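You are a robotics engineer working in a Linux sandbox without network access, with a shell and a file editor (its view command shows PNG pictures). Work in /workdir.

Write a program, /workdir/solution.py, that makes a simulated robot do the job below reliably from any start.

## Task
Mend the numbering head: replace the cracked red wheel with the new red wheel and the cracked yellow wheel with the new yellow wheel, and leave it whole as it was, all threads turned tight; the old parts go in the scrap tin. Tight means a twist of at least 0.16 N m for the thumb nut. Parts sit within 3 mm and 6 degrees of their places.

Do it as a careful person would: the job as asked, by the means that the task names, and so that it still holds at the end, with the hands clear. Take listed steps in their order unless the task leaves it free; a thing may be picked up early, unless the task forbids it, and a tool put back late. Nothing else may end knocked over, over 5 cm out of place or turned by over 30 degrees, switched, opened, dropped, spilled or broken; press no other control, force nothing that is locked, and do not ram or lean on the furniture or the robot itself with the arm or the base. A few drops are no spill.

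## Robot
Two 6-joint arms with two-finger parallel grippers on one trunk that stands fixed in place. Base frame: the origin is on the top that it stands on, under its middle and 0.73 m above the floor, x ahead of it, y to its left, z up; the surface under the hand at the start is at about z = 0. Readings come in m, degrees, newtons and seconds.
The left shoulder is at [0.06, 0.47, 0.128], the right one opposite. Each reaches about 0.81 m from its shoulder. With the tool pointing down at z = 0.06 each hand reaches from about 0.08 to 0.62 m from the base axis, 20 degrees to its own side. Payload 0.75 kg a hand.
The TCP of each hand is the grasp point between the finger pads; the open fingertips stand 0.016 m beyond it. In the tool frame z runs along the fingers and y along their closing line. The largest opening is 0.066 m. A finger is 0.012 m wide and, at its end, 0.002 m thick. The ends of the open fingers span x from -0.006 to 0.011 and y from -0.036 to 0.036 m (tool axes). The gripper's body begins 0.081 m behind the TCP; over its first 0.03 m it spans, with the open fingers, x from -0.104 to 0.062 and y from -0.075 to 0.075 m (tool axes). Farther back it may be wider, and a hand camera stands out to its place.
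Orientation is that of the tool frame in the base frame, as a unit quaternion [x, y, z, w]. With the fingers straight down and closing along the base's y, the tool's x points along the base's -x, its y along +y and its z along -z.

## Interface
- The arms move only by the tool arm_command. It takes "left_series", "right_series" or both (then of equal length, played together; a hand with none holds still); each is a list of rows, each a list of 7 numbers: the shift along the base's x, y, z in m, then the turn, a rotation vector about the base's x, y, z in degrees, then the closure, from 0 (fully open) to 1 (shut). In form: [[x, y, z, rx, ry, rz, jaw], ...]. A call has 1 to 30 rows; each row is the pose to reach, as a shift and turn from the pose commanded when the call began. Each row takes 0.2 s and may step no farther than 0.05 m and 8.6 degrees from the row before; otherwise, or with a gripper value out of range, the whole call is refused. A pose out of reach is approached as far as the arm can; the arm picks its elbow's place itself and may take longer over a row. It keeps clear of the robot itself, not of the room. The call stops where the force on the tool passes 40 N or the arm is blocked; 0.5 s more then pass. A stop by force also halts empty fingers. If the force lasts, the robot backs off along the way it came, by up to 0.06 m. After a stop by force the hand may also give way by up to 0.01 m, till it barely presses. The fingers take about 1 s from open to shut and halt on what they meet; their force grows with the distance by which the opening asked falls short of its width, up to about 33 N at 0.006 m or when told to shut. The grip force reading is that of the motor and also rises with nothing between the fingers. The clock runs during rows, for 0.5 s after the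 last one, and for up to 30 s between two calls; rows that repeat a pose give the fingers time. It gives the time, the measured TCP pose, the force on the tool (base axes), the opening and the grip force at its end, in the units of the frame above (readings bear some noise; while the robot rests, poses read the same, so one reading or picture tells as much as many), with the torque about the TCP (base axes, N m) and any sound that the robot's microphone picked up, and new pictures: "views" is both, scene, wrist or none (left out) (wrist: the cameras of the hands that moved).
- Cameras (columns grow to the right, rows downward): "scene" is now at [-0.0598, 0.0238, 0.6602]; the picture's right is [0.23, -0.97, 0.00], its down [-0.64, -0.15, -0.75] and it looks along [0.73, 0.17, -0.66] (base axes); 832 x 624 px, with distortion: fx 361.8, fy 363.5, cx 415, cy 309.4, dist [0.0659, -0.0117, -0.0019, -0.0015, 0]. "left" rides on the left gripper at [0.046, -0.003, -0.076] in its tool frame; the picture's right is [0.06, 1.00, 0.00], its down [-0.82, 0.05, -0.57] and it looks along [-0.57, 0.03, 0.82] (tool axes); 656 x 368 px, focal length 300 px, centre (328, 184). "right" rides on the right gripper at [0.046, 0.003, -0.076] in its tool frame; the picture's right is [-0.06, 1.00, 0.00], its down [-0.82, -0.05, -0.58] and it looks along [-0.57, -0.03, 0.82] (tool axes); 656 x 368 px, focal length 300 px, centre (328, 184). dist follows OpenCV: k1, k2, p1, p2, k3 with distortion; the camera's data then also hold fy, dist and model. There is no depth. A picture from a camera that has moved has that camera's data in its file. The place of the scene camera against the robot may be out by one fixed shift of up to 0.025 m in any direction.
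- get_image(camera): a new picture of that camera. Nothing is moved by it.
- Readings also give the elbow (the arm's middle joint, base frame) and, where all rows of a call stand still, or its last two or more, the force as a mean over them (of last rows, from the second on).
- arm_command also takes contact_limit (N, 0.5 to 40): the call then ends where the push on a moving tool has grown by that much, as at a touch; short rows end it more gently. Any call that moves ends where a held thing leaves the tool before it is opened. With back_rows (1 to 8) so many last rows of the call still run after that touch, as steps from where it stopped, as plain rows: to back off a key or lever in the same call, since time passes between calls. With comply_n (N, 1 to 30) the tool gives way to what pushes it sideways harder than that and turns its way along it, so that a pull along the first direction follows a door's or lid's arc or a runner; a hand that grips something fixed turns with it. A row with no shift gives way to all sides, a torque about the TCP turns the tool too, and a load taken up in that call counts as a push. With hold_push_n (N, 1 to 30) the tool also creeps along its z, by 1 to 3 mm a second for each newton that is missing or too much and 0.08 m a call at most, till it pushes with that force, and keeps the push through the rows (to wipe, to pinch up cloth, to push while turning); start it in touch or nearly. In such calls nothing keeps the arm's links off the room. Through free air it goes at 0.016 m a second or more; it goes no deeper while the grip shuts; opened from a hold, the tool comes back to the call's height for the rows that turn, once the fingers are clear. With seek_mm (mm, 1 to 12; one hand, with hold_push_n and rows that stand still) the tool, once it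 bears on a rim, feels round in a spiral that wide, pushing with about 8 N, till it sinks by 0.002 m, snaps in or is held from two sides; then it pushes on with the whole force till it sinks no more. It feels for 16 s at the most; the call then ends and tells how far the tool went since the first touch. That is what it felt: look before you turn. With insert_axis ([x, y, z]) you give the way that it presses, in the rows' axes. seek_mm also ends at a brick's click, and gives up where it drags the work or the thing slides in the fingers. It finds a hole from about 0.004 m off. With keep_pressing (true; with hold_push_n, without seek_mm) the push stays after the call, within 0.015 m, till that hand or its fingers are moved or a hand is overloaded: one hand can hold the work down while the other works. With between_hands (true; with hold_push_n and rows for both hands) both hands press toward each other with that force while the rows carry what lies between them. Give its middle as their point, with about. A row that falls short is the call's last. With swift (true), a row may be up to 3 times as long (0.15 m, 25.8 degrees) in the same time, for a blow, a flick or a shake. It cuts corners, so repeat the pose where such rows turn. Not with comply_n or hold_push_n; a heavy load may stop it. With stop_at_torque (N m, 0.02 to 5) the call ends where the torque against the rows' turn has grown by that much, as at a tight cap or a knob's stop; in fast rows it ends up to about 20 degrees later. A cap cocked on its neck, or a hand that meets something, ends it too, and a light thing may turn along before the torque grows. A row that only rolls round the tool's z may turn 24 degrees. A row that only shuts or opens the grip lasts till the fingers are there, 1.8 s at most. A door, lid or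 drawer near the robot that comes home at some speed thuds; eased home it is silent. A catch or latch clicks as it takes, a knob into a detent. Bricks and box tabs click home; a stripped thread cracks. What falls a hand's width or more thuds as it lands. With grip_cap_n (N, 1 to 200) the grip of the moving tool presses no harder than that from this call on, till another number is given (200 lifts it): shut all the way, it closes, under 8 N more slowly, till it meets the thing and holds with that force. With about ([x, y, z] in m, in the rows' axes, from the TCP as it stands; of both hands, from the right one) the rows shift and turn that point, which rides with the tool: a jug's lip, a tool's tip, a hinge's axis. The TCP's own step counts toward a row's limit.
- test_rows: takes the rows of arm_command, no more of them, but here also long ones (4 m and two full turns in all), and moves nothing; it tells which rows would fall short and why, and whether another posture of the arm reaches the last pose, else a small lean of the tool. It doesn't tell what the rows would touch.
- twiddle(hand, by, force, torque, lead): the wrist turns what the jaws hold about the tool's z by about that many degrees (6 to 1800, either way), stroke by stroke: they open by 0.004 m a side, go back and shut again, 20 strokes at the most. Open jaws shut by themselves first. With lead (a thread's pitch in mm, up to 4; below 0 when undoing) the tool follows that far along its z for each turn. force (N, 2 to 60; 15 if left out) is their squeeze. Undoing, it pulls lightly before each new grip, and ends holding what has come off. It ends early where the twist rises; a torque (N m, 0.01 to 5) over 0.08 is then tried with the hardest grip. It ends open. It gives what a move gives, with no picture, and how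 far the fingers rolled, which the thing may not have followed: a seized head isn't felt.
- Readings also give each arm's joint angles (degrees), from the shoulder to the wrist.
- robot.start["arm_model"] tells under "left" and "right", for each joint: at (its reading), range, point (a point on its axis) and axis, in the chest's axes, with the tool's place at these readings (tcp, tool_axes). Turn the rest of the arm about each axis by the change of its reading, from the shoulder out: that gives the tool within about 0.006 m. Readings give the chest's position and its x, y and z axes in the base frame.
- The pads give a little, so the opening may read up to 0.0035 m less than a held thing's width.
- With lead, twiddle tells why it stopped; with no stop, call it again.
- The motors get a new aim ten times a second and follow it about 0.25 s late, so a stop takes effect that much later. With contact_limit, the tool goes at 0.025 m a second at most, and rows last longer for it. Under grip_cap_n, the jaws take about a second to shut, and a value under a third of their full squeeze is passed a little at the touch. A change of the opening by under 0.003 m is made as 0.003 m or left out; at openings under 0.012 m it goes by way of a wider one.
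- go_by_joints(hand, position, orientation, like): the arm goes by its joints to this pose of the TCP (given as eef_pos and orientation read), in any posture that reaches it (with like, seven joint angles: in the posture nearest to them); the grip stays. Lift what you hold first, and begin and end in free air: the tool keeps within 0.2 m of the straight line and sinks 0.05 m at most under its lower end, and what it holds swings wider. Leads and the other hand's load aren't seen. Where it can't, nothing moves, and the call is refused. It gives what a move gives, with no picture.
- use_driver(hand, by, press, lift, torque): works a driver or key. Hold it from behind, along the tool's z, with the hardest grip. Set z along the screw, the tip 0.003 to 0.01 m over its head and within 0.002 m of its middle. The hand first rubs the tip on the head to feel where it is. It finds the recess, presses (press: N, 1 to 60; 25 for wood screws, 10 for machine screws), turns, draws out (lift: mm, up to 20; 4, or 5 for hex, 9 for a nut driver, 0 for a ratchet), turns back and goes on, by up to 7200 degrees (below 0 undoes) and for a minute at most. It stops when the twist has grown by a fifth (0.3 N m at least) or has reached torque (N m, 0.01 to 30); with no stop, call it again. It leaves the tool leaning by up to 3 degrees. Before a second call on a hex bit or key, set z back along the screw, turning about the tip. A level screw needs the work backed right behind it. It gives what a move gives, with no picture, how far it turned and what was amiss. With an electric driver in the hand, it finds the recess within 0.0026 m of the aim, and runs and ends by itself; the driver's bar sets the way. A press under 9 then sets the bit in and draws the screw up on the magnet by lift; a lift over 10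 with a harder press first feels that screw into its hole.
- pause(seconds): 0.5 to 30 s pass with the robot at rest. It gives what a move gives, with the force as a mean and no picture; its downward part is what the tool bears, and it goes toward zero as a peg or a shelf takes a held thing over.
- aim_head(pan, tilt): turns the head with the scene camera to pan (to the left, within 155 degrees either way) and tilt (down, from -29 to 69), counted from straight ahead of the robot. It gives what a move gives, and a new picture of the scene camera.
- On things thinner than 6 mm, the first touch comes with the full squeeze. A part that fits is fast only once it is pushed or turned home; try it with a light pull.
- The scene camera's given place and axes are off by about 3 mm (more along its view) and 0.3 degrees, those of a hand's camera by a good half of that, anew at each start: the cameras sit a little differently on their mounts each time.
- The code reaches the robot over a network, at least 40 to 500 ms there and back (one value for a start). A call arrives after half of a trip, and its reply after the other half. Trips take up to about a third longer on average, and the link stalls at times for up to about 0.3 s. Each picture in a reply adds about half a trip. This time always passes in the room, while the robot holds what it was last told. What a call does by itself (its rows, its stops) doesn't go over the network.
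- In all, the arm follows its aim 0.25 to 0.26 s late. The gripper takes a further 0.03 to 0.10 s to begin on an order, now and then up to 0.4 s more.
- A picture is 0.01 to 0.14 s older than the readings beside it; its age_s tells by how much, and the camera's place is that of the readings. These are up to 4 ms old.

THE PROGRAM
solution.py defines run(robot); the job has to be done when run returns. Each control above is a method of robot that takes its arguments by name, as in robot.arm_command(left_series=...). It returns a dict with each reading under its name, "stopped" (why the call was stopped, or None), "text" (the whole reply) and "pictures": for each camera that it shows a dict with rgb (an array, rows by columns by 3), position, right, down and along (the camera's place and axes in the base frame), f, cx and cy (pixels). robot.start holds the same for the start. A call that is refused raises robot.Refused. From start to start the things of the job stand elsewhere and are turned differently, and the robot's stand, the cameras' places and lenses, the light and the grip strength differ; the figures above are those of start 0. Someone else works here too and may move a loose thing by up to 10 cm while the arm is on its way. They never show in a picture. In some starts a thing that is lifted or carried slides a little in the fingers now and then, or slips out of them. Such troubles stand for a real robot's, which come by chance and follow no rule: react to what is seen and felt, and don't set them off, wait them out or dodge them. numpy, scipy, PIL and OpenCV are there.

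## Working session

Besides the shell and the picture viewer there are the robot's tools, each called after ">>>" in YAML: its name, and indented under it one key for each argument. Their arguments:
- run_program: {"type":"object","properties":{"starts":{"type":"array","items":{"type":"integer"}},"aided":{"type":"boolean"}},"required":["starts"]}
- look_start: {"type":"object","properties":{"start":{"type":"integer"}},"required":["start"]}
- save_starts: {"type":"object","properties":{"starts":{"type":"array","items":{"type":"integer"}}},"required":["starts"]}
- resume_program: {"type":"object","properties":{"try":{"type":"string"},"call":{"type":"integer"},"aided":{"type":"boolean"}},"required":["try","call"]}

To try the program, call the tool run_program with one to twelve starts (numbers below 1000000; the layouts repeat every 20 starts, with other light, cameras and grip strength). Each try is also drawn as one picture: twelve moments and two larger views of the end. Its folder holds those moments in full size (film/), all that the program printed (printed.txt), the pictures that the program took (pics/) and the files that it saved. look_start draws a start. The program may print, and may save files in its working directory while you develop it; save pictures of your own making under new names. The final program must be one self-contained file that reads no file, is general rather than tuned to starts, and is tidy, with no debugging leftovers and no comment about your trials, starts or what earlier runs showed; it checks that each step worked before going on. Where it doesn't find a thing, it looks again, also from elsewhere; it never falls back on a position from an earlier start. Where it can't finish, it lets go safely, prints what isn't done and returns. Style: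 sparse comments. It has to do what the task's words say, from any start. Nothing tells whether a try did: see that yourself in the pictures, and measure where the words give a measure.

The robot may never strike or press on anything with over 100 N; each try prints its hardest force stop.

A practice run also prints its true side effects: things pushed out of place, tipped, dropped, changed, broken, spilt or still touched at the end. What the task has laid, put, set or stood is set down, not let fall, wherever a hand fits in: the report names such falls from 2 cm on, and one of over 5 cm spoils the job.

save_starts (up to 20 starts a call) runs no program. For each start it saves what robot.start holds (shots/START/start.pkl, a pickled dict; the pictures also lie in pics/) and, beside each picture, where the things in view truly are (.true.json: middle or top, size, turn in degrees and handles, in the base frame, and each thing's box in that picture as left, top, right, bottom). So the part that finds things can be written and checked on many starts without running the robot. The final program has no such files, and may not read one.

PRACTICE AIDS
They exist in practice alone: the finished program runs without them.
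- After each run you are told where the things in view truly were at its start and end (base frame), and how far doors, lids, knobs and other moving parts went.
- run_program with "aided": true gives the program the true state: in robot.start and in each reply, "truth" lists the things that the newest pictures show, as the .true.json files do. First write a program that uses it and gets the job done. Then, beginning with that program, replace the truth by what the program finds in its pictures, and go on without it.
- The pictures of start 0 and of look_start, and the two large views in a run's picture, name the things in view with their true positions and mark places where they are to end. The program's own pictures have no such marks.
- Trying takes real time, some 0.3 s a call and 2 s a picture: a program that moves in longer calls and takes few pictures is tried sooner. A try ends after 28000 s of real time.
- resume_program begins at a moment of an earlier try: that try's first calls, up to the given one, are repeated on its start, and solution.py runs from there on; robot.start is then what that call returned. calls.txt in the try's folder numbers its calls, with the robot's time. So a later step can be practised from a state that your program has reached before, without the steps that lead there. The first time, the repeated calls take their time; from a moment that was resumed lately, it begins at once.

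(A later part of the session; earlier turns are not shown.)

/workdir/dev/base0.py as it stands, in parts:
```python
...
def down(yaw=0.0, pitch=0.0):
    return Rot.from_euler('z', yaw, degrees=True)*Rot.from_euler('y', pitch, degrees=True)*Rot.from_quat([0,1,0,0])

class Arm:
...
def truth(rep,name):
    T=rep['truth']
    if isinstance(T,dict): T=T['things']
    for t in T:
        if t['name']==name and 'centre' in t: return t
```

>>> run_program:
  starts: [0]
  aided: true

```text
start 0: the program ran to its end; ended at 29 s after 15 calls; force stops 0; side effects: none; picture: runs/002_start0/film.png
truly, at the start (base frame, m): white wheel middle [0.35, 0.026, 0.047], turned -95.0 degrees; red wheel middle [0.379, 0.148, 0.018], turned -86.0 degrees; blue wheel middle [0.35, 0.026, 0.073], turned -95.0 degrees; yellow wheel middle [0.493, 0.319, 0.018], turned 40.0 degrees; end plate middle [0.35, 0.019, 0.098], turned -95.0 degrees; thumb nut middle [0.35, 0.026, 0.111], turned -95.0 degrees; cracked red wheel middle [0.35, 0.026, 0.06], turned -95.0 degrees; cracked yellow wheel middle [0.35, 0.026, 0.086], turned -95.0 degrees; scrap tin top [0.386, -0.185, 0.015], turned -95.0 degrees; scrap tin middle [0.386, -0.185, 0.022], turned -95.0 degrees; service block middle [0.35, 0.026, 0.063], turned -95.0 degrees; grey baize board middle [0.35, 0.026, 0.005], turned -95.0 degrees; leaflet middle [0.594, -0.156, 0.131], turned -91.0 degrees; sleeve heat sealer bar middle [0.628, 0.228, 0.096], turned to -0.0 degrees (shut 0.0, open 24.0); sleeve heat sealer middle [0.617, 0.229, 0.038], turned -95.0 degrees; library seal press lever middle [0.339, 0.484, 0.132], turned to -0.0 degrees (shut 0.0, open 26.0)
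truly, at the end (base frame, m): white wheel middle [0.35, 0.026, 0.047], turned -95.0 degrees; red wheel middle [0.379, 0.148, 0.018], turned -86.0 degrees; blue wheel middle [0.35, 0.026, 0.073], turned -95.0 degrees; yellow wheel middle [0.493, 0.319, 0.018], turned 40.0 degrees; end plate middle [0.35, 0.019, 0.098], turned -95.0 degrees; thumb nut middle [0.35, 0.026, 0.111], turned -95.0 degrees; cracked red wheel middle [0.35, 0.026, 0.06], turned -95.0 degrees; cracked yellow wheel middle [0.35, 0.026, 0.086], turned -95.0 degrees; scrap tin top [0.386, -0.185, 0.015], turned -95.0 degrees; service block middle [0.35, 0.026, 0.063], turned -95.0 degrees; grey baize board middle [0.35, 0.026, 0.005], turned -95.0 degrees; scrap tin middle [0.386, -0.185, 0.022], turned -95.0 degrees; sleeve heat sealer middle [0.617, 0.229, 0.038], turned -95.0 degrees; sleeve heat sealer bar middle [0.628, 0.228, 0.096], turned to -0.0 degrees (shut 0.0, open 24.0); leaflet middle [0.594, -0.156, 0.131], turned -91.0 degrees; library seal press seal die middle [0.366, 0.482, 0.058], slid to -0.0 (shut 0.0, open 0.016)
truly, parts that move: sleeve heat sealer bar turns from 0 (shut) to 24 (open) degrees: -0 at the start, -0 to -0 on the way, -0 at the end; library seal press lever turns from 0 (shut) to 26 (open) degrees: -0 at the start, -0 to -0 on the way, -0 at the end; library seal press seal die slides from 0 (shut) to 16 (open) mm: -0 at the start, -0 to -0 on the way, -0 at the end; postage printer print key slides from 0 (shut) to 3 (open) mm: -0 at the start, -0 to -0 on the way, -0 at the end
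] rot [ 0.34  0.34 -0.11] F [-2.7, 4.3, -2.4] T [0.01, 0.04, -0.05] w 0.066 None t 13.9
left cmd [0.35  0.026 0.151] err mm [  0.7   1.1 -10.2] rot [0.69 0.46 0.  ] F [3.7, -5.2, 1.1] T [0.0, -0.03, -0.03] w 0.066 None t 15.1
left cmd [0.28  0.026 0.131] err mm [ 0.5  2.2 -6.5] rot [ 0.57  0.11 -0.23] F [2.3, -3.5, 0.1] T [0.03, 0.0, -0.04] w 0.066 None t 16.4
left cmd [0.27  0.026 0.071] err mm [-1.3  3.1 -6.3] rot [ 0.74  0.55 -0.22] F [0.3, -3.0, 0.4] T [0.0, 0.02, 0.0] w 0.066 None t 17.8
left cmd [0.28  0.026 0.161] err mm [-3.5  2.1 -0.8] rot [ 0.23 -0.69  0.23] F [-1.0, 2.8, -1.3] T [-0.03, -0.05, 0.04] w 0.066 None t 19.4
left cmd [0.35  0.106 0.161] err mm [-1.4 -1.6 -7.1] rot [ 0.81  2.27 -0.  ] F [2.1, -2.5, 0.0] T [0.04, -0.03, 0.05] w 0.066 None t 22.7
left cmd [0.35  0.096 0.071] err mm [2.7 3.3 5.6] rot [-0.24  1.38  0.16] F [0.1, -0.2, 1.7] T [-0.02, 0.03, 0.01] w 0.066 None t 24.3
left cmd [0.379 0.148 0.118] err mm [-2.8 -0.6 -6.7] rot [ 0.11  0.69 -0.57] F [1.2, -1.1, 0.3] T [-0.03, 0.02, -0.02] w 0.066 None t 27.6
left cmd [0.379 0.148 0.053] err mm [-2.6  0.2  5.7] rot [-0.92 -0.34 -0.34] F [-0.1, -0.8, 1.8] T [0.04, 0.01, -0.03] w 0.066 None t 29.0
t: 29.0
left_eef_pos: [0.3764, 0.1482, 0.0587]
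left_orientation: [0.003, 1.0, -0.008, 0.003]
left_contact_force: [-0.1, -0.8, 1.8]
left_wrist_torque: [0.04, 0.01, -0.03]
left_gripper_width: 0.066
left_gripper_force: 0.1
left_joint angles: [45.3, 23.4, 0.0, 90.4, 0.4, 65.3, 44.8]
left_elbow: [0.1818, 0.3461, 0.38]
right_eef_pos: [0.3274, -0.2489, 0.2468]
right_orientation: [-0.001, 1.0, -0.002, -0.006]
right_contact_force: [-0.2, 0.4, -0.9]
right_wrist_torque: [-0.04, -0.05, -0.03]
right_gripper_width: 0.066
right_gripper_force: 0.0
right_joint angles: [39.4, -1.8, 0.0, 88.6, 0.3, 93.9, 39.3]
right_elbow: [0.099, -0.438, 0.43]
left joints allow a turn about the tool's z of: [220.0, -130.0]
chest position: [-0.0001, 0.0, 0.1282]
chest axes: [[1.0, 0.0, 0.0], [0.0, 1.0, 0.0], [0.0, 0.0, 1.0]]
head pan, tilt: [13.4, 41.1]
dict_keys(['stopped', 'text', 't', 'left_eef_pos', 'left_orientation', 'left_contact_force', 'left_wrist_torque', 'left_gripper_width', 'left_gripper_force', 'left_joint angles', 'left_elbow', 'right_eef_pos', 'right_orientation', 'right_contact_force', 'right_wrist_torque', 'right_gripper_width', 'right_gripper_force', 'right_joint angles', 'right_elbow', "left joints allow a turn about the tool's z of", 'chest position', 'chest axes', 'head pan, tilt', 'truth', 'pictures'])
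```

```bash
cd /workdir; ls -R runs/002_start0; head -c 3000 runs/002_start0/printed.txt; cat runs/002_start0/calls.txt | cut -c1-200; cat > dev/mont.py <<'EOF'
import sys
from PIL import Image, ImageDraw
out=sys.argv[1]; cols=int(sys.argv[2]); sc=float(sys.argv[3]); fs=sys.argv[4:]
ims=[Image.open(f).convert('RGB') for f in fs]
ims=[im.resize((int(im.width*sc),int(im.height*sc)),Image.LANCZOS) for im in ims]
w=max(i.width for i in ims); h=max(i.height for i in ims)
W=Image.new('RGB',(w*cols,h*((len(ims)+cols-1)//cols)))
for i,im in enumerate(ims):
    ImageDraw.Draw(im).text((3,3),'/'.join(fs[i].split('/')[-3:]),fill=(0,255,0))
    W.paste(im,((i%cols)*w,(i//cols)*h))
W.save(out)
EOF
```

```text
runs/002_start0:
calls.txt
film
film.png
out.pkl
pics
printed.txt
solution.py

runs/002_start0/film:
00_0s.png
01_6s.png
02_6s.png
03_12s.png
04_12s.png
05_18s.png
06_18s.png
07_24s.png
08_24s.png
09_29s.png
10_29s.png
11_29s.png

runs/002_start0/pics:
000_left.json
000_left.png
000_right.json
000_right.png
000_scene.json
000_scene.png
002_right.json
002_right.png
003_right.json
003_right.png
005_right.json
005_right.png
006_right.json
006_right.png
009_left.json
009_left.png
010_left.json
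010_left.png
011_left.json
011_left.png
012_left.json
012_left.png
014_left.json
014_left.png
015_left.json
015_left.png
016_left.json
016_left.png
018_left.json
018_left.png
019_left.json
019_left.png
019_scene.json
019_scene.png
[{'name': 'white wheel', 'centre': [0.35, 0.026, 0.047], 'size': [0.04, 0.042, 0.013], 'yaw': -95.0, 'tilt': 0, 'foot_top_z': [0.04, 0.053]}, {'name': 'red wheel', 'centre': [0.379, 0.148, 0.018], 'size': [0.04, 0.042, 0.013], 'yaw': -86.0, 'tilt': 0, 'foot_top_z': [0.011, 0.025]}]
left cmd [0.33 0.25 0.25] err mm [ 1.3 -2.5  1.6] rot [0.   0.23 0.23] F [1.3, -0.9, 0.2] T [-0.02, 0.0, 0.02] w 0.066 None t 1.6
right cmd [ 0.454 -0.076  0.22 ] err mm [-0.2 -4.9 -3.1] rot [-0.54  0.69  0.4 ] F [-1.5, -2.7, -0.7] T [-0.02, 0.03, -0.01] w 0.066 None t 3.8
t: 3.8
left_eef_pos: [0.3309, 0.248, 0.2516]
left_orientation: [-0.001, 1.0, 0.0, -0.003]
left_contact_force: [2.0, -1.5, 1.0]
left_wrist_torque: [0.01, -0.01, -0.01]
left_gripper_width: 0.066
left_gripper_force: 0.1
left_joint angles: [39.2, -1.5, 0.0, 87.3, 0.2, 94.4, 39.3]
left_elbow: [0.1, 0.437, 0.4289]
right_eef_pos: [0.4538, -0.0809, 0.2169]
right_orientation: [-0.005, 0.926, -0.003, 0.377]
right_contact_force: [-1.5, -2.7, -0.7]
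right_wrist_torque: [-0.02, 0.03, -0.01]
right_gripper_width: 0.066
right_gripper_force: 0.1
right_joint angles: [56.9, 21.7, 0.0, 73.1, -40.7, 64.0, 67.6]
right_elbow: [0.1511, -0.331, 0.3849]
right joints allow a turn about the tool's z of: [100.0, -240.0]
chest position: [-0.0001, 0.0, 0.1282]
chest axes: [[1.0, 0.0, 0.0], [0.0, 1.0, 0.0], [0.0, 0.0, 1.0]]
head pan, tilt: [13.4, 41.1]
right cmd [ 0.454 -0.236  0.22 ] err mm [ 0.5  2.2 -4.1] rot [-0.13  0.69  0.32] F [1.1, 1.4, -0.7] T [0.0, -0.04, -0.01] w 0.066 None t 5.8
right cmd [ 0.454 -0.076  0.15 ] err mm [-2.9 -5.1 -3.7] rot [-0.61  0.44  0.87] F [-1.0, -2.4, 0.1] T [-0.02, 0.02, 0.02] w 0.066 None t 7.7
right cmd [ 0.454 -0.206  0.15 ] err mm [-3.   0.9 -5.8] rot [-0.07  0.69  0.47] F [1.0, 2.2, 0.3] T [0.03, 0.02, -0.02] w 0.066 None t 9.5
right cmd [ 0.33 -0.25  0.25] err mm [-1.7  1.4 -4.5] rot [-0.34  0.46  0.23] F [-0.6, -0.1, -1.5] T [-0.01, 0.0, -0.02] w 0.066 None t 11.7
left cmd [0.35  0.026 0.201] err mm [-0.8  2.7 -1.2] rot [ 0.34  0.34 -0.11] F [-2.7, 4.3, -2.4] T [0.01, 0.04, -0.05] w 0.066 None t 13.9
left cmd [0.35  0.026 0.151] err mm [  0.7   1.1 -10.2] rot [0.69 0.46 0.  ] F [3.7, -5.2, 1.1] T [0.0, -0.03, -0.03] w 0.066 None t 15.1
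left cmd [0.28  0.026 0.131] err mm [ 0.5  2.2 -6.5] rot [ 0.57  0.11 -0.23] F [2.3, -3.5, 0.1] T [0.03, 0.0, -0.04] w 0.066 None t 16.4
left cmd [0.27  0.026 0.071] err mm [-1.3  3.1 -6.3] rot [ 0.74  0.55 -0.22] F [0.3, -3.0, 0.4] T [0.0, 0.02, 0.0] w 0.066 None t 17.8
left cmd [0.28  0.026 0.161] err mm [-3.5  2.1 -0.8] rot [ 0.23 -0.69  0.23] F [-1.0, 2.8, -1.3] T [-0.03, -0.05, 0.04] w 0.066 None t 19.4
left cmd [0.35  0.106 0.161] err mm [-1.4 -1.6 -7.1] rot [ 0.81  2.27 -0.  ] F [2.1, -2.5, 0.0] T [0.04, -0.03, 0.05] w 0.066 None t 22.7
left cmd [0.35  0.096 0.071] err mm [2.7 3.3 5.6] rot [-0.24  1.38  0.16] F [0.1, -0.2, 1.7] T [-0.02, 0.03, 0.01] w 0.066 None t 24.3
left cmd [0.379 0.148 0.118] err mm [-2.8 -0.6 -6.7] rot [ 0.11  0.69 -0.57] F [1.2, 1 1.6 s arm_command
2 3.8 s arm_command
3 5.8 s arm_command
4 7.7 s arm_command
5 9.5 s arm_command
6 11.7 s arm_command
7 13.9 s arm_command
8 15.1 s arm_command
9 16.4 s arm_command
10 17.8 s arm_command
11 19.4 s arm_command
12 22.7 s arm_command
13 24.3 s arm_command
14 27.6 s arm_command
15 29.0 s arm_command
```

```bash
cd /workdir/runs/002_start0/pics; python3 -c "
from PIL import Image
for n in ['002','003','005','006']: Image.open(n+'_right.png').rotate(180).save('/tmp/r'+n+'.png')
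"; python3 /workdir/dev/mont.py /tmp/a.png 2 1.3 /tmp/r002.png /tmp/r003.png /tmp/r005.png /tmp/r006.png; python3 /workdir/dev/mont.py /tmp/b.png 2 1.2 009_left.png 010_left.png 011_left.png 012_left.png 015_left.png 016_left.png 018_left.png 019_left.png
```

```text
(no output)
```

View /tmp/a.png

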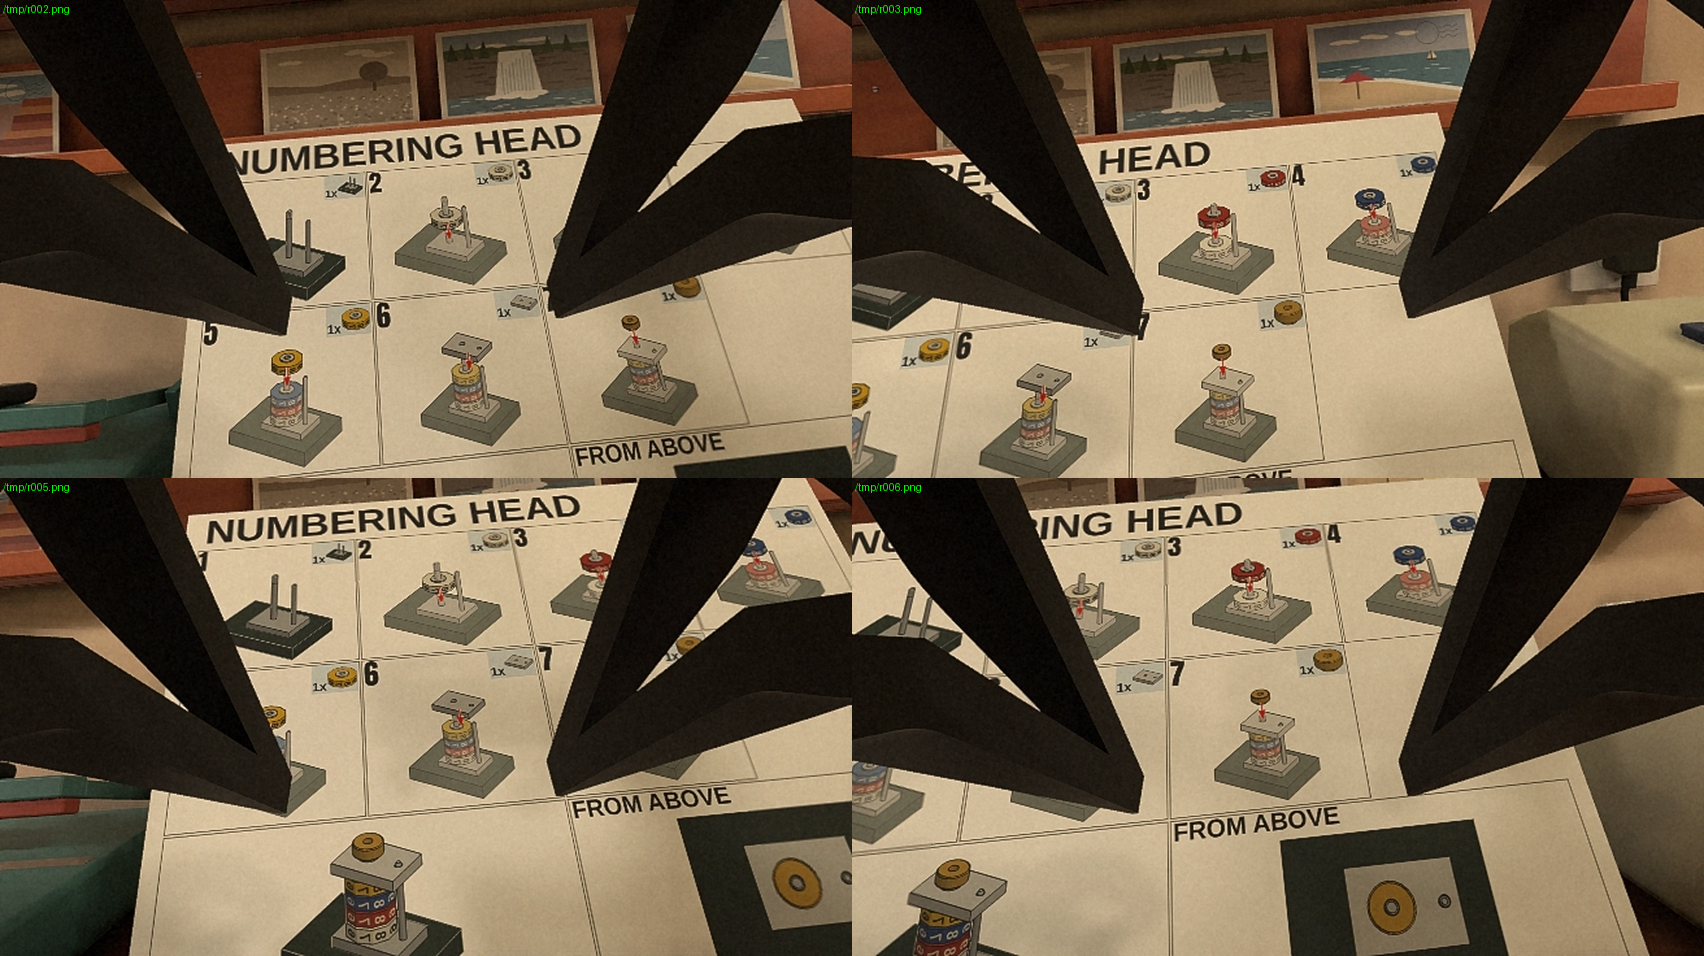

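View /tmp/b.png

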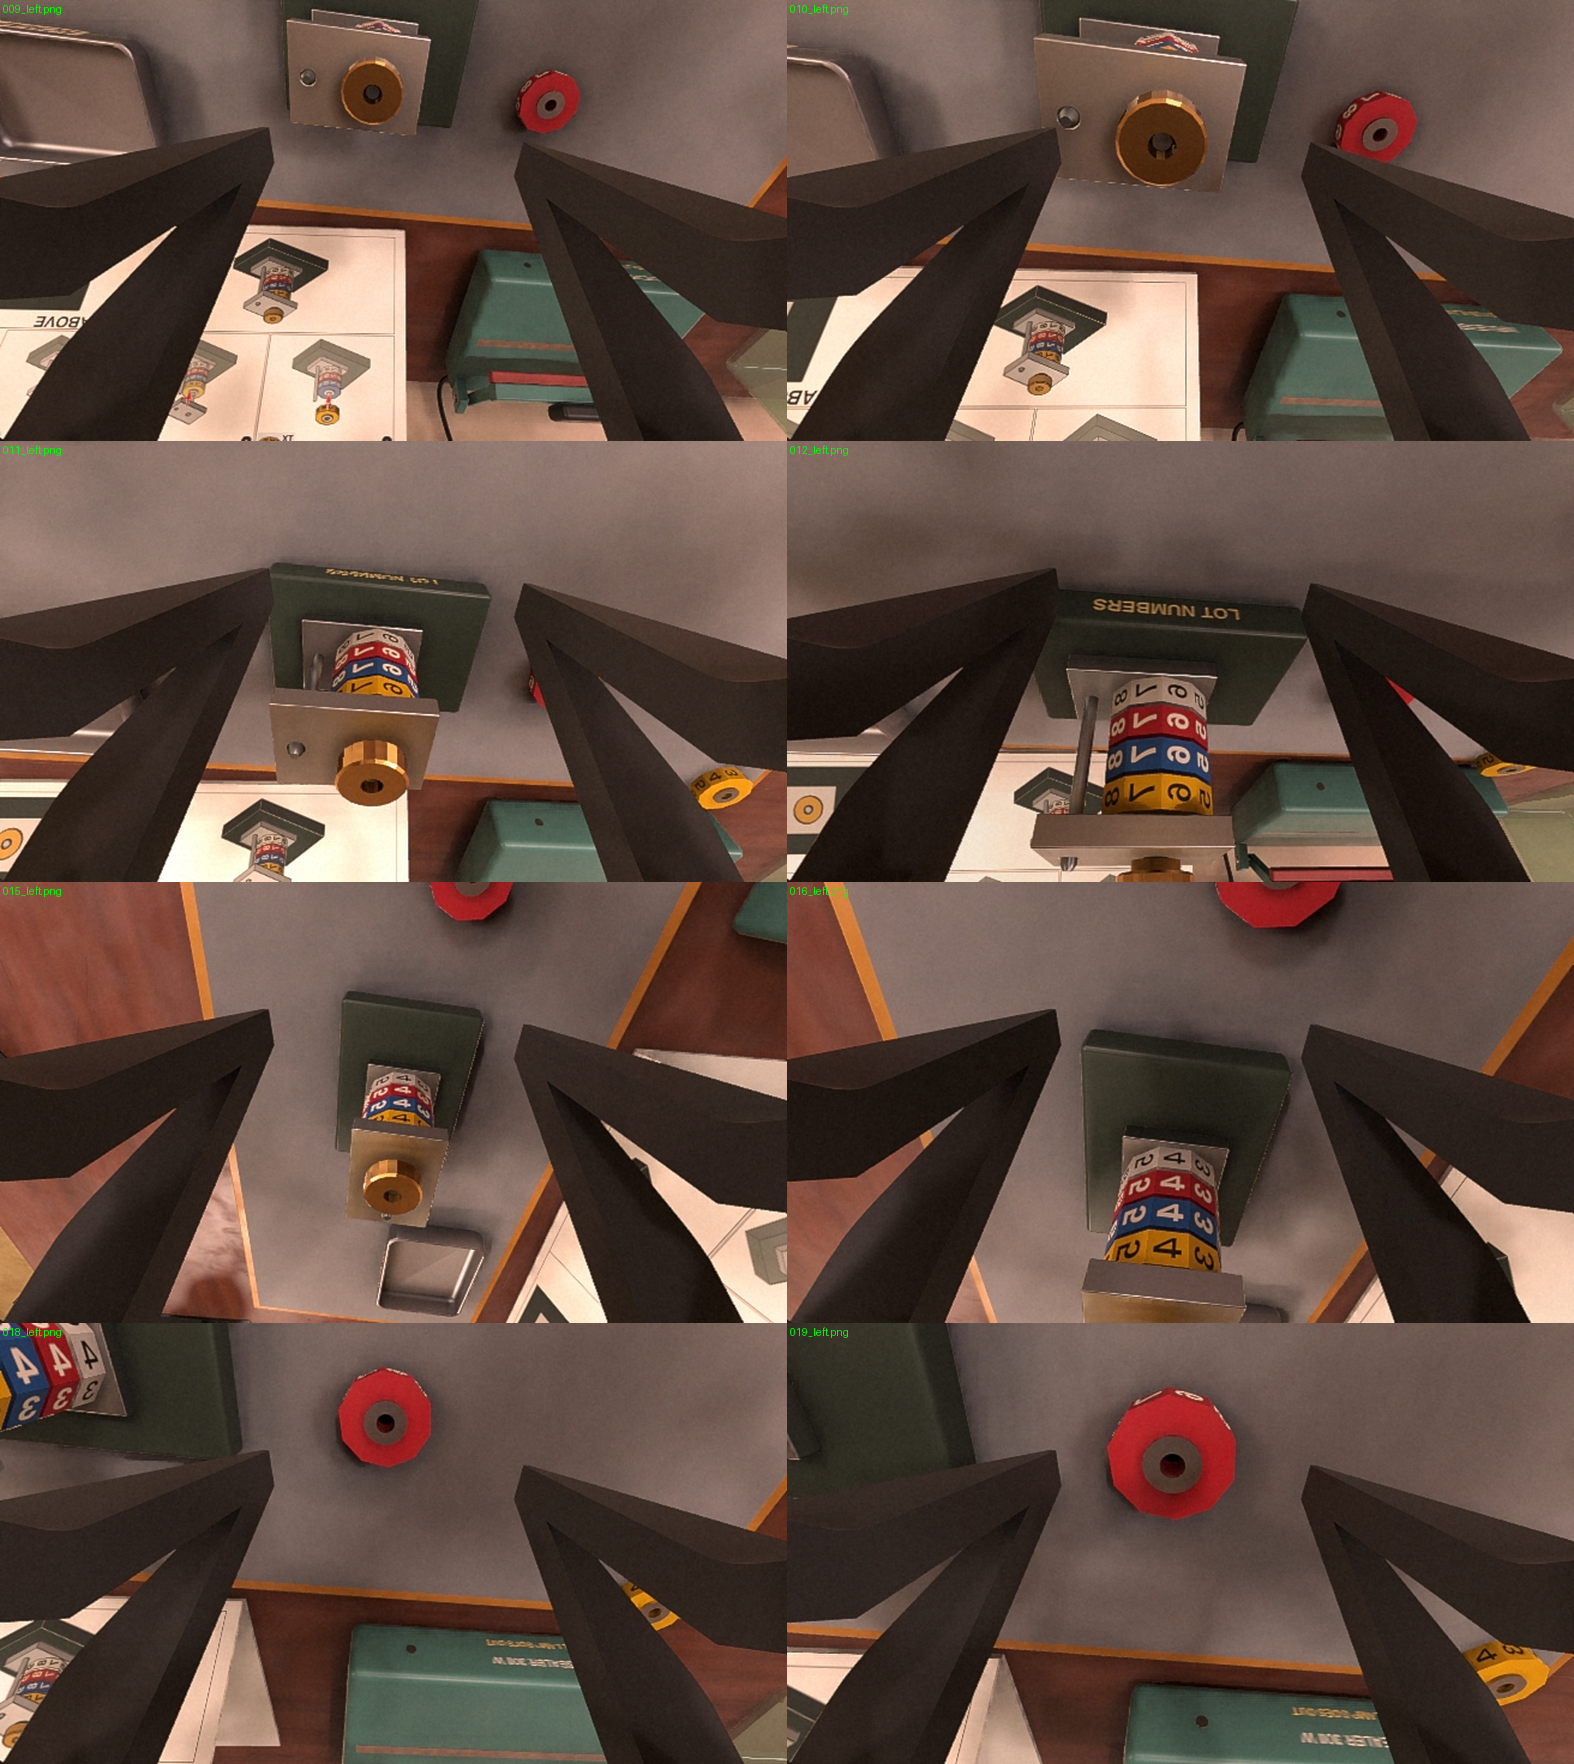

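```bash
cd /workdir; python3 -c "
import cv2, scipy, numpy; print(cv2.__version__, scipy.__version__, numpy.__version__)
import pkgutil; print([m.name for m in pkgutil.iter_modules() if 'site-packages' in str(m.module_finder)])"; which gcc g++ cc
cat dev/base0.py > solution.py; cat >> solution.py <<'EOF'
def run(robot):
    L=Arm(robot,'left')
    c=np.array(truth(robot.start,'thumb nut')['centre'])+[0,0,0.08]
    log=[]
    def go(p,R=None,**k):
        r=L.go(p,R,**k); log.append((L.cp.copy(),L.cR.as_quat(),{k:v for k,v in r.items() if k not in('pictures','text','truth')}))
    go(c,down())
    for i in range(3): go(c,hold=4)
    for ax in range(3):
        for d in [2,4,6,8,12,16,20,18,16,14,12,10,8,6,4,0,-4,-8,0]:
            e=np.zeros(3); e[ax]=d/1000
            go(c+e)
    rng=np.random.default_rng(0)
    for i in range(60):
        sc=[0.003,0.01,0.03][i%3]
        go(c+rng.normal(size=3)*sc*[1,1,0.4], Rot.from_rotvec(rng.normal(size=3)*sc*200,degrees=True)*down())
    pickle.dump((robot.start['arm_model'],log),open('out.pkl','wb'))
EOF
```

```text
4.12.0 1.16.1 2.3.5
['OpenGL', 'PIL', 'absl', 'etils', 'fsspec', 'glfw', 'importlib_resources', 'mujoco', 'numpy', 'scipy', 'typing_extensions', 'zipp']which: no gcc in (/usr/local/sbin:/usr/local/bin:/usr/sbin:/usr/bin:/sbin:/bin)
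which: no g++ in (/usr/local/sbin:/usr/local/bin:/usr/sbin:/usr/bin:/sbin:/bin)
which: no cc in (/usr/local/sbin:/usr/local/bin:/usr/sbin:/usr/bin:/sbin:/bin)
```

>>> run_program:
  starts: [0]
  aided: true

```text
start 0: the program ran to its end; ended at 123 s after 121 calls; force stops 0; side effects: none; picture: runs/003_start0/film.png
truly, at the start (base frame, m): white wheel middle [0.35, 0.026, 0.047], turned -95.0 degrees; red wheel middle [0.379, 0.148, 0.018], turned -86.0 degrees; blue wheel middle [0.35, 0.026, 0.073], turned -95.0 degrees; yellow wheel middle [0.493, 0.319, 0.018], turned 40.0 degrees; end plate middle [0.35, 0.019, 0.098], turned -95.0 degrees; thumb nut middle [0.35, 0.026, 0.111], turned -95.0 degrees; cracked red wheel middle [0.35, 0.026, 0.06], turned -95.0 degrees; cracked yellow wheel middle [0.35, 0.026, 0.086], turned -95.0 degrees; scrap tin top [0.386, -0.185, 0.015], turned -95.0 degrees; scrap tin middle [0.386, -0.185, 0.022], turned -95.0 degrees; service block middle [0.35, 0.026, 0.063], turned -95.0 degrees; grey baize board middle [0.35, 0.026, 0.005], turned -95.0 degrees; leaflet middle [0.594, -0.156, 0.131], turned -91.0 degrees; sleeve heat sealer bar middle [0.628, 0.228, 0.096], turned to -0.0 degrees (shut 0.0, open 24.0); sleeve heat sealer middle [0.617, 0.229, 0.038], turned -95.0 degrees; library seal press lever middle [0.339, 0.484, 0.132], turned to -0.0 degrees (shut 0.0, open 26.0)
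truly, at the end (base frame, m): white wheel middle [0.35, 0.026, 0.047], turned -95.0 degrees; red wheel middle [0.379, 0.148, 0.018], turned -86.0 degrees; blue wheel middle [0.35, 0.026, 0.073], turned -95.0 degrees; end plate middle [0.35, 0.019, 0.098], turned -95.0 degrees; thumb nut middle [0.35, 0.026, 0.111], turned -95.0 degrees; cracked red wheel middle [0.35, 0.026, 0.06], turned -95.0 degrees; cracked yellow wheel middle [0.35, 0.026, 0.086], turned -95.0 degrees; scrap tin top [0.386, -0.185, 0.015], turned -95.0 degrees; service block middle [0.35, 0.026, 0.063], turned -95.0 degrees; grey baize board middle [0.35, 0.026, 0.005], turned -95.0 degrees; scrap tin middle [0.386, -0.185, 0.022], turned -95.0 degrees; leaflet middle [0.594, -0.156, 0.131], turned -91.0 degrees; sleeve heat sealer bar middle [0.628, 0.228, 0.096], turned to -0.0 degrees (shut 0.0, open 24.0); sleeve heat sealer middle [0.617, 0.229, 0.038], turned -95.0 degrees; picture postcard middle [0.742, -0.033, 0.308], turned -95.0 degrees; sleeve heat sealer cord middle [0.736, 0.132, 0.031]
truly, parts that move: sleeve heat sealer bar turns from 0 (shut) to 24 (open) degrees: -0 at the start, -0 to -0 on the way, -0 at the end; library seal press lever turns from 0 (shut) to 26 (open) degrees: -0 at the start, -0 to -0 on the way, -0 at the end; postage printer print key slides from 0 (shut) to 3 (open) mm: -0 at the start, -0 to -0 on the way, -0 at the end
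 [-0.03, 0.02, -0.02] w 0.066 None t 104.3
left cmd [0.3417 0.0495 0.1882] err mm [-6.1  0.8 -5.7] rot [-1.96  1.12  0.42] F [3.1, -2.3, 1.1] T [-0.01, 0.03, 0.05] w 0.066 None t 105.2
left cmd [0.3498 0.049  0.1837] err mm [-5.6  4.8 -6.7] rot [-2.04  1.71  0.21] F [2.0, -3.7, 0.6] T [0.0, 0.01, 0.01] w 0.066 None t 106.2
left cmd [0.3583 0.0291 0.1901] err mm [-10.5   5.8  -0.8] rot [-2.29  0.47 -0.23] F [-2.9, 3.9, -1.8] T [0.0, -0.05, -0.03] w 0.066 None t 107.3
left cmd [0.3503 0.0186 0.1859] err mm [-7.5  5.5 -1. ] rot [-2.26  0.94  0.22] F [-3.2, 3.6, -1.6] T [-0.02, -0.01, -0.05] w 0.066 None t 108.2
left cmd [0.3434 0.0101 0.1558] err mm [ -5.7   4.4 -11.2] rot [-1.55  1.8   0.55] F [2.7, -4.4, 0.6] T [0.04, 0.03, 0.02] w 0.066 None t 109.4
left cmd [0.3481 0.0282 0.1896] err mm [ -9.1   4.6 -14.2] rot [-0.98  1.44 -0.12] F [-0.3, 1.2, -1.8] T [-0.02, -0.03, -0.04] w 0.066 None t 110.4
left cmd [0.3404 0.0316 0.1898] err mm [-6.1  4.  -9. ] rot [-1.88  1.23  0.13] F [1.8, -3.8, 1.7] T [0.04, 0.02, -0.05] w 0.066 None t 111.3
left cmd [0.3861 0.0451 0.1977] err mm [-7.4  3.9 -9. ] rot [-1.36  1.28  0.85] F [2.3, -2.9, 1.0] T [0.05, -0.02, 0.02] w 0.066 None t 112.8
left cmd [0.3496 0.0241 0.1911] err mm [-9.1  6.7 -0.3] rot [-2.77  0.74  0.28] F [-3.2, 3.4, -1.1] T [-0.01, 0.01, -0.03] w 0.066 None t 114.3
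left cmd [0.3623 0.0149 0.1951] err mm [-11.    5.8  -1.6] rot [-2.42  1.28  0.44] F [-2.3, 4.6, -1.2] T [-0.03, 0.03, 0.0] w 0.066 None t 115.1
left cmd [0.3224 0.0463 0.1952] err mm [-6.6  1.9 -6.9] rot [-1.7   0.96 -0.45] F [2.0, -3.5, 0.3] T [0.0, 0.01, -0.04] w 0.066 None t 116.2
left cmd [0.3529 0.0257 0.1915] err mm [-11.3   5.6  -1.7] rot [-2.41  0.42  0.52] F [-1.2, 3.2, -1.4] T [0.01, -0.01, 0.07] w 0.066 None t 117.3
left cmd [0.3529 0.0109 0.1936] err mm [-6.1  8.6 -2. ] rot [-2.17  0.44  0.58] F [-2.8, 4.3, -1.4] T [-0.01, -0.04, -0.03] w 0.066 None t 118.2
left cmd [ 0.3596 -0.0062  0.2053] err mm [ -5.7   4.9 -11.7] rot [-1.62  1.4  -0.02] F [3.7, -4.6, 1.8] T [0.02, 0.04, -0.06] w 0.066 None t 119.4
left cmd [0.3544 0.0268 0.1907] err mm [-12.4   4.2  -1. ] rot [-2.35  0.69  0.23] F [-3.4, 3.1, -1.6] T [-0.03, -0.01, 0.02] w 0.066 None t 120.5
left cmd [0.3669 0.0322 0.1849] err mm [-14.1   4.5  -0.4] rot [-2.67  1.05  0.4 ] F [-2.6, 3.7, -2.9] T [-0.04, 0.0, 0.03] w 0.066 None t 121.4
left cmd [0.3942 0.0245 0.1866] err mm [-18.6   6.9  -3.3] rot [-1.23 -0.87 -1.79] F [-0.8, 2.2, 0.4] T [-0.01, -0.04, -0.04] w 0.066 None t 122.5
```

>>> save_starts:
  starts: [20,21,22,23,24,25,26,27,28,29,30,31,32,33,34,35,36,37,38,39]

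```text
shots/20: start.pkl, pics/000_scene.true.json, pics/000_right.true.json, pics/000_left.true.json
shots/21: start.pkl, pics/000_scene.true.json, pics/000_right.true.json, pics/000_left.true.json
shots/22: start.pkl, pics/000_scene.true.json, pics/000_right.true.json, pics/000_left.true.json
shots/23: start.pkl, pics/000_scene.true.json, pics/000_right.true.json, pics/000_left.true.json
shots/24: start.pkl, pics/000_scene.true.json, pics/000_right.true.json, pics/000_left.true.json
shots/25: start.pkl, pics/000_scene.true.json, pics/000_right.true.json, pics/000_left.true.json
shots/26: start.pkl, pics/000_scene.true.json, pics/000_right.true.json, pics/000_left.true.json
shots/27: start.pkl, pics/000_scene.true.json, pics/000_right.true.json, pics/000_left.true.json
shots/28: start.pkl, pics/000_scene.true.json, pics/000_right.true.json, pics/000_left.true.json
shots/29: start.pkl, pics/000_scene.true.json, pics/000_right.true.json, pics/000_left.true.json
shots/30: start.pkl, pics/000_scene.true.json, pics/000_right.true.json, pics/000_left.true.json
shots/31: start.pkl, pics/000_scene.true.json, pics/000_right.true.json, pics/000_left.true.json
shots/32: start.pkl, pics/000_scene.true.json, pics/000_right.true.json, pics/000_left.true.json
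shots/33: start.pkl, pics/000_scene.true.json, pics/000_right.true.json, pics/000_left.true.json
shots/34: start.pkl, pics/000_scene.true.json, pics/000_right.true.json, pics/000_left.true.json
shots/35: start.pkl, pics/000_scene.true.json, pics/000_right.true.json, pics/000_left.true.json
shots/36: start.pkl, pics/000_scene.true.json, pics/000_right.true.json, pics/000_left.true.json
shots/37: start.pkl, pics/000_scene.true.json, pics/000_right.true.json, pics/000_left.true.json
shots/38: start.pkl, pics/000_scene.true.json, pics/000_right.true.json, pics/000_left.true.json
shots/39: start.pkl, pics/000_scene.true.json, pics/000_right.true.json, pics/000_left.true.json
```

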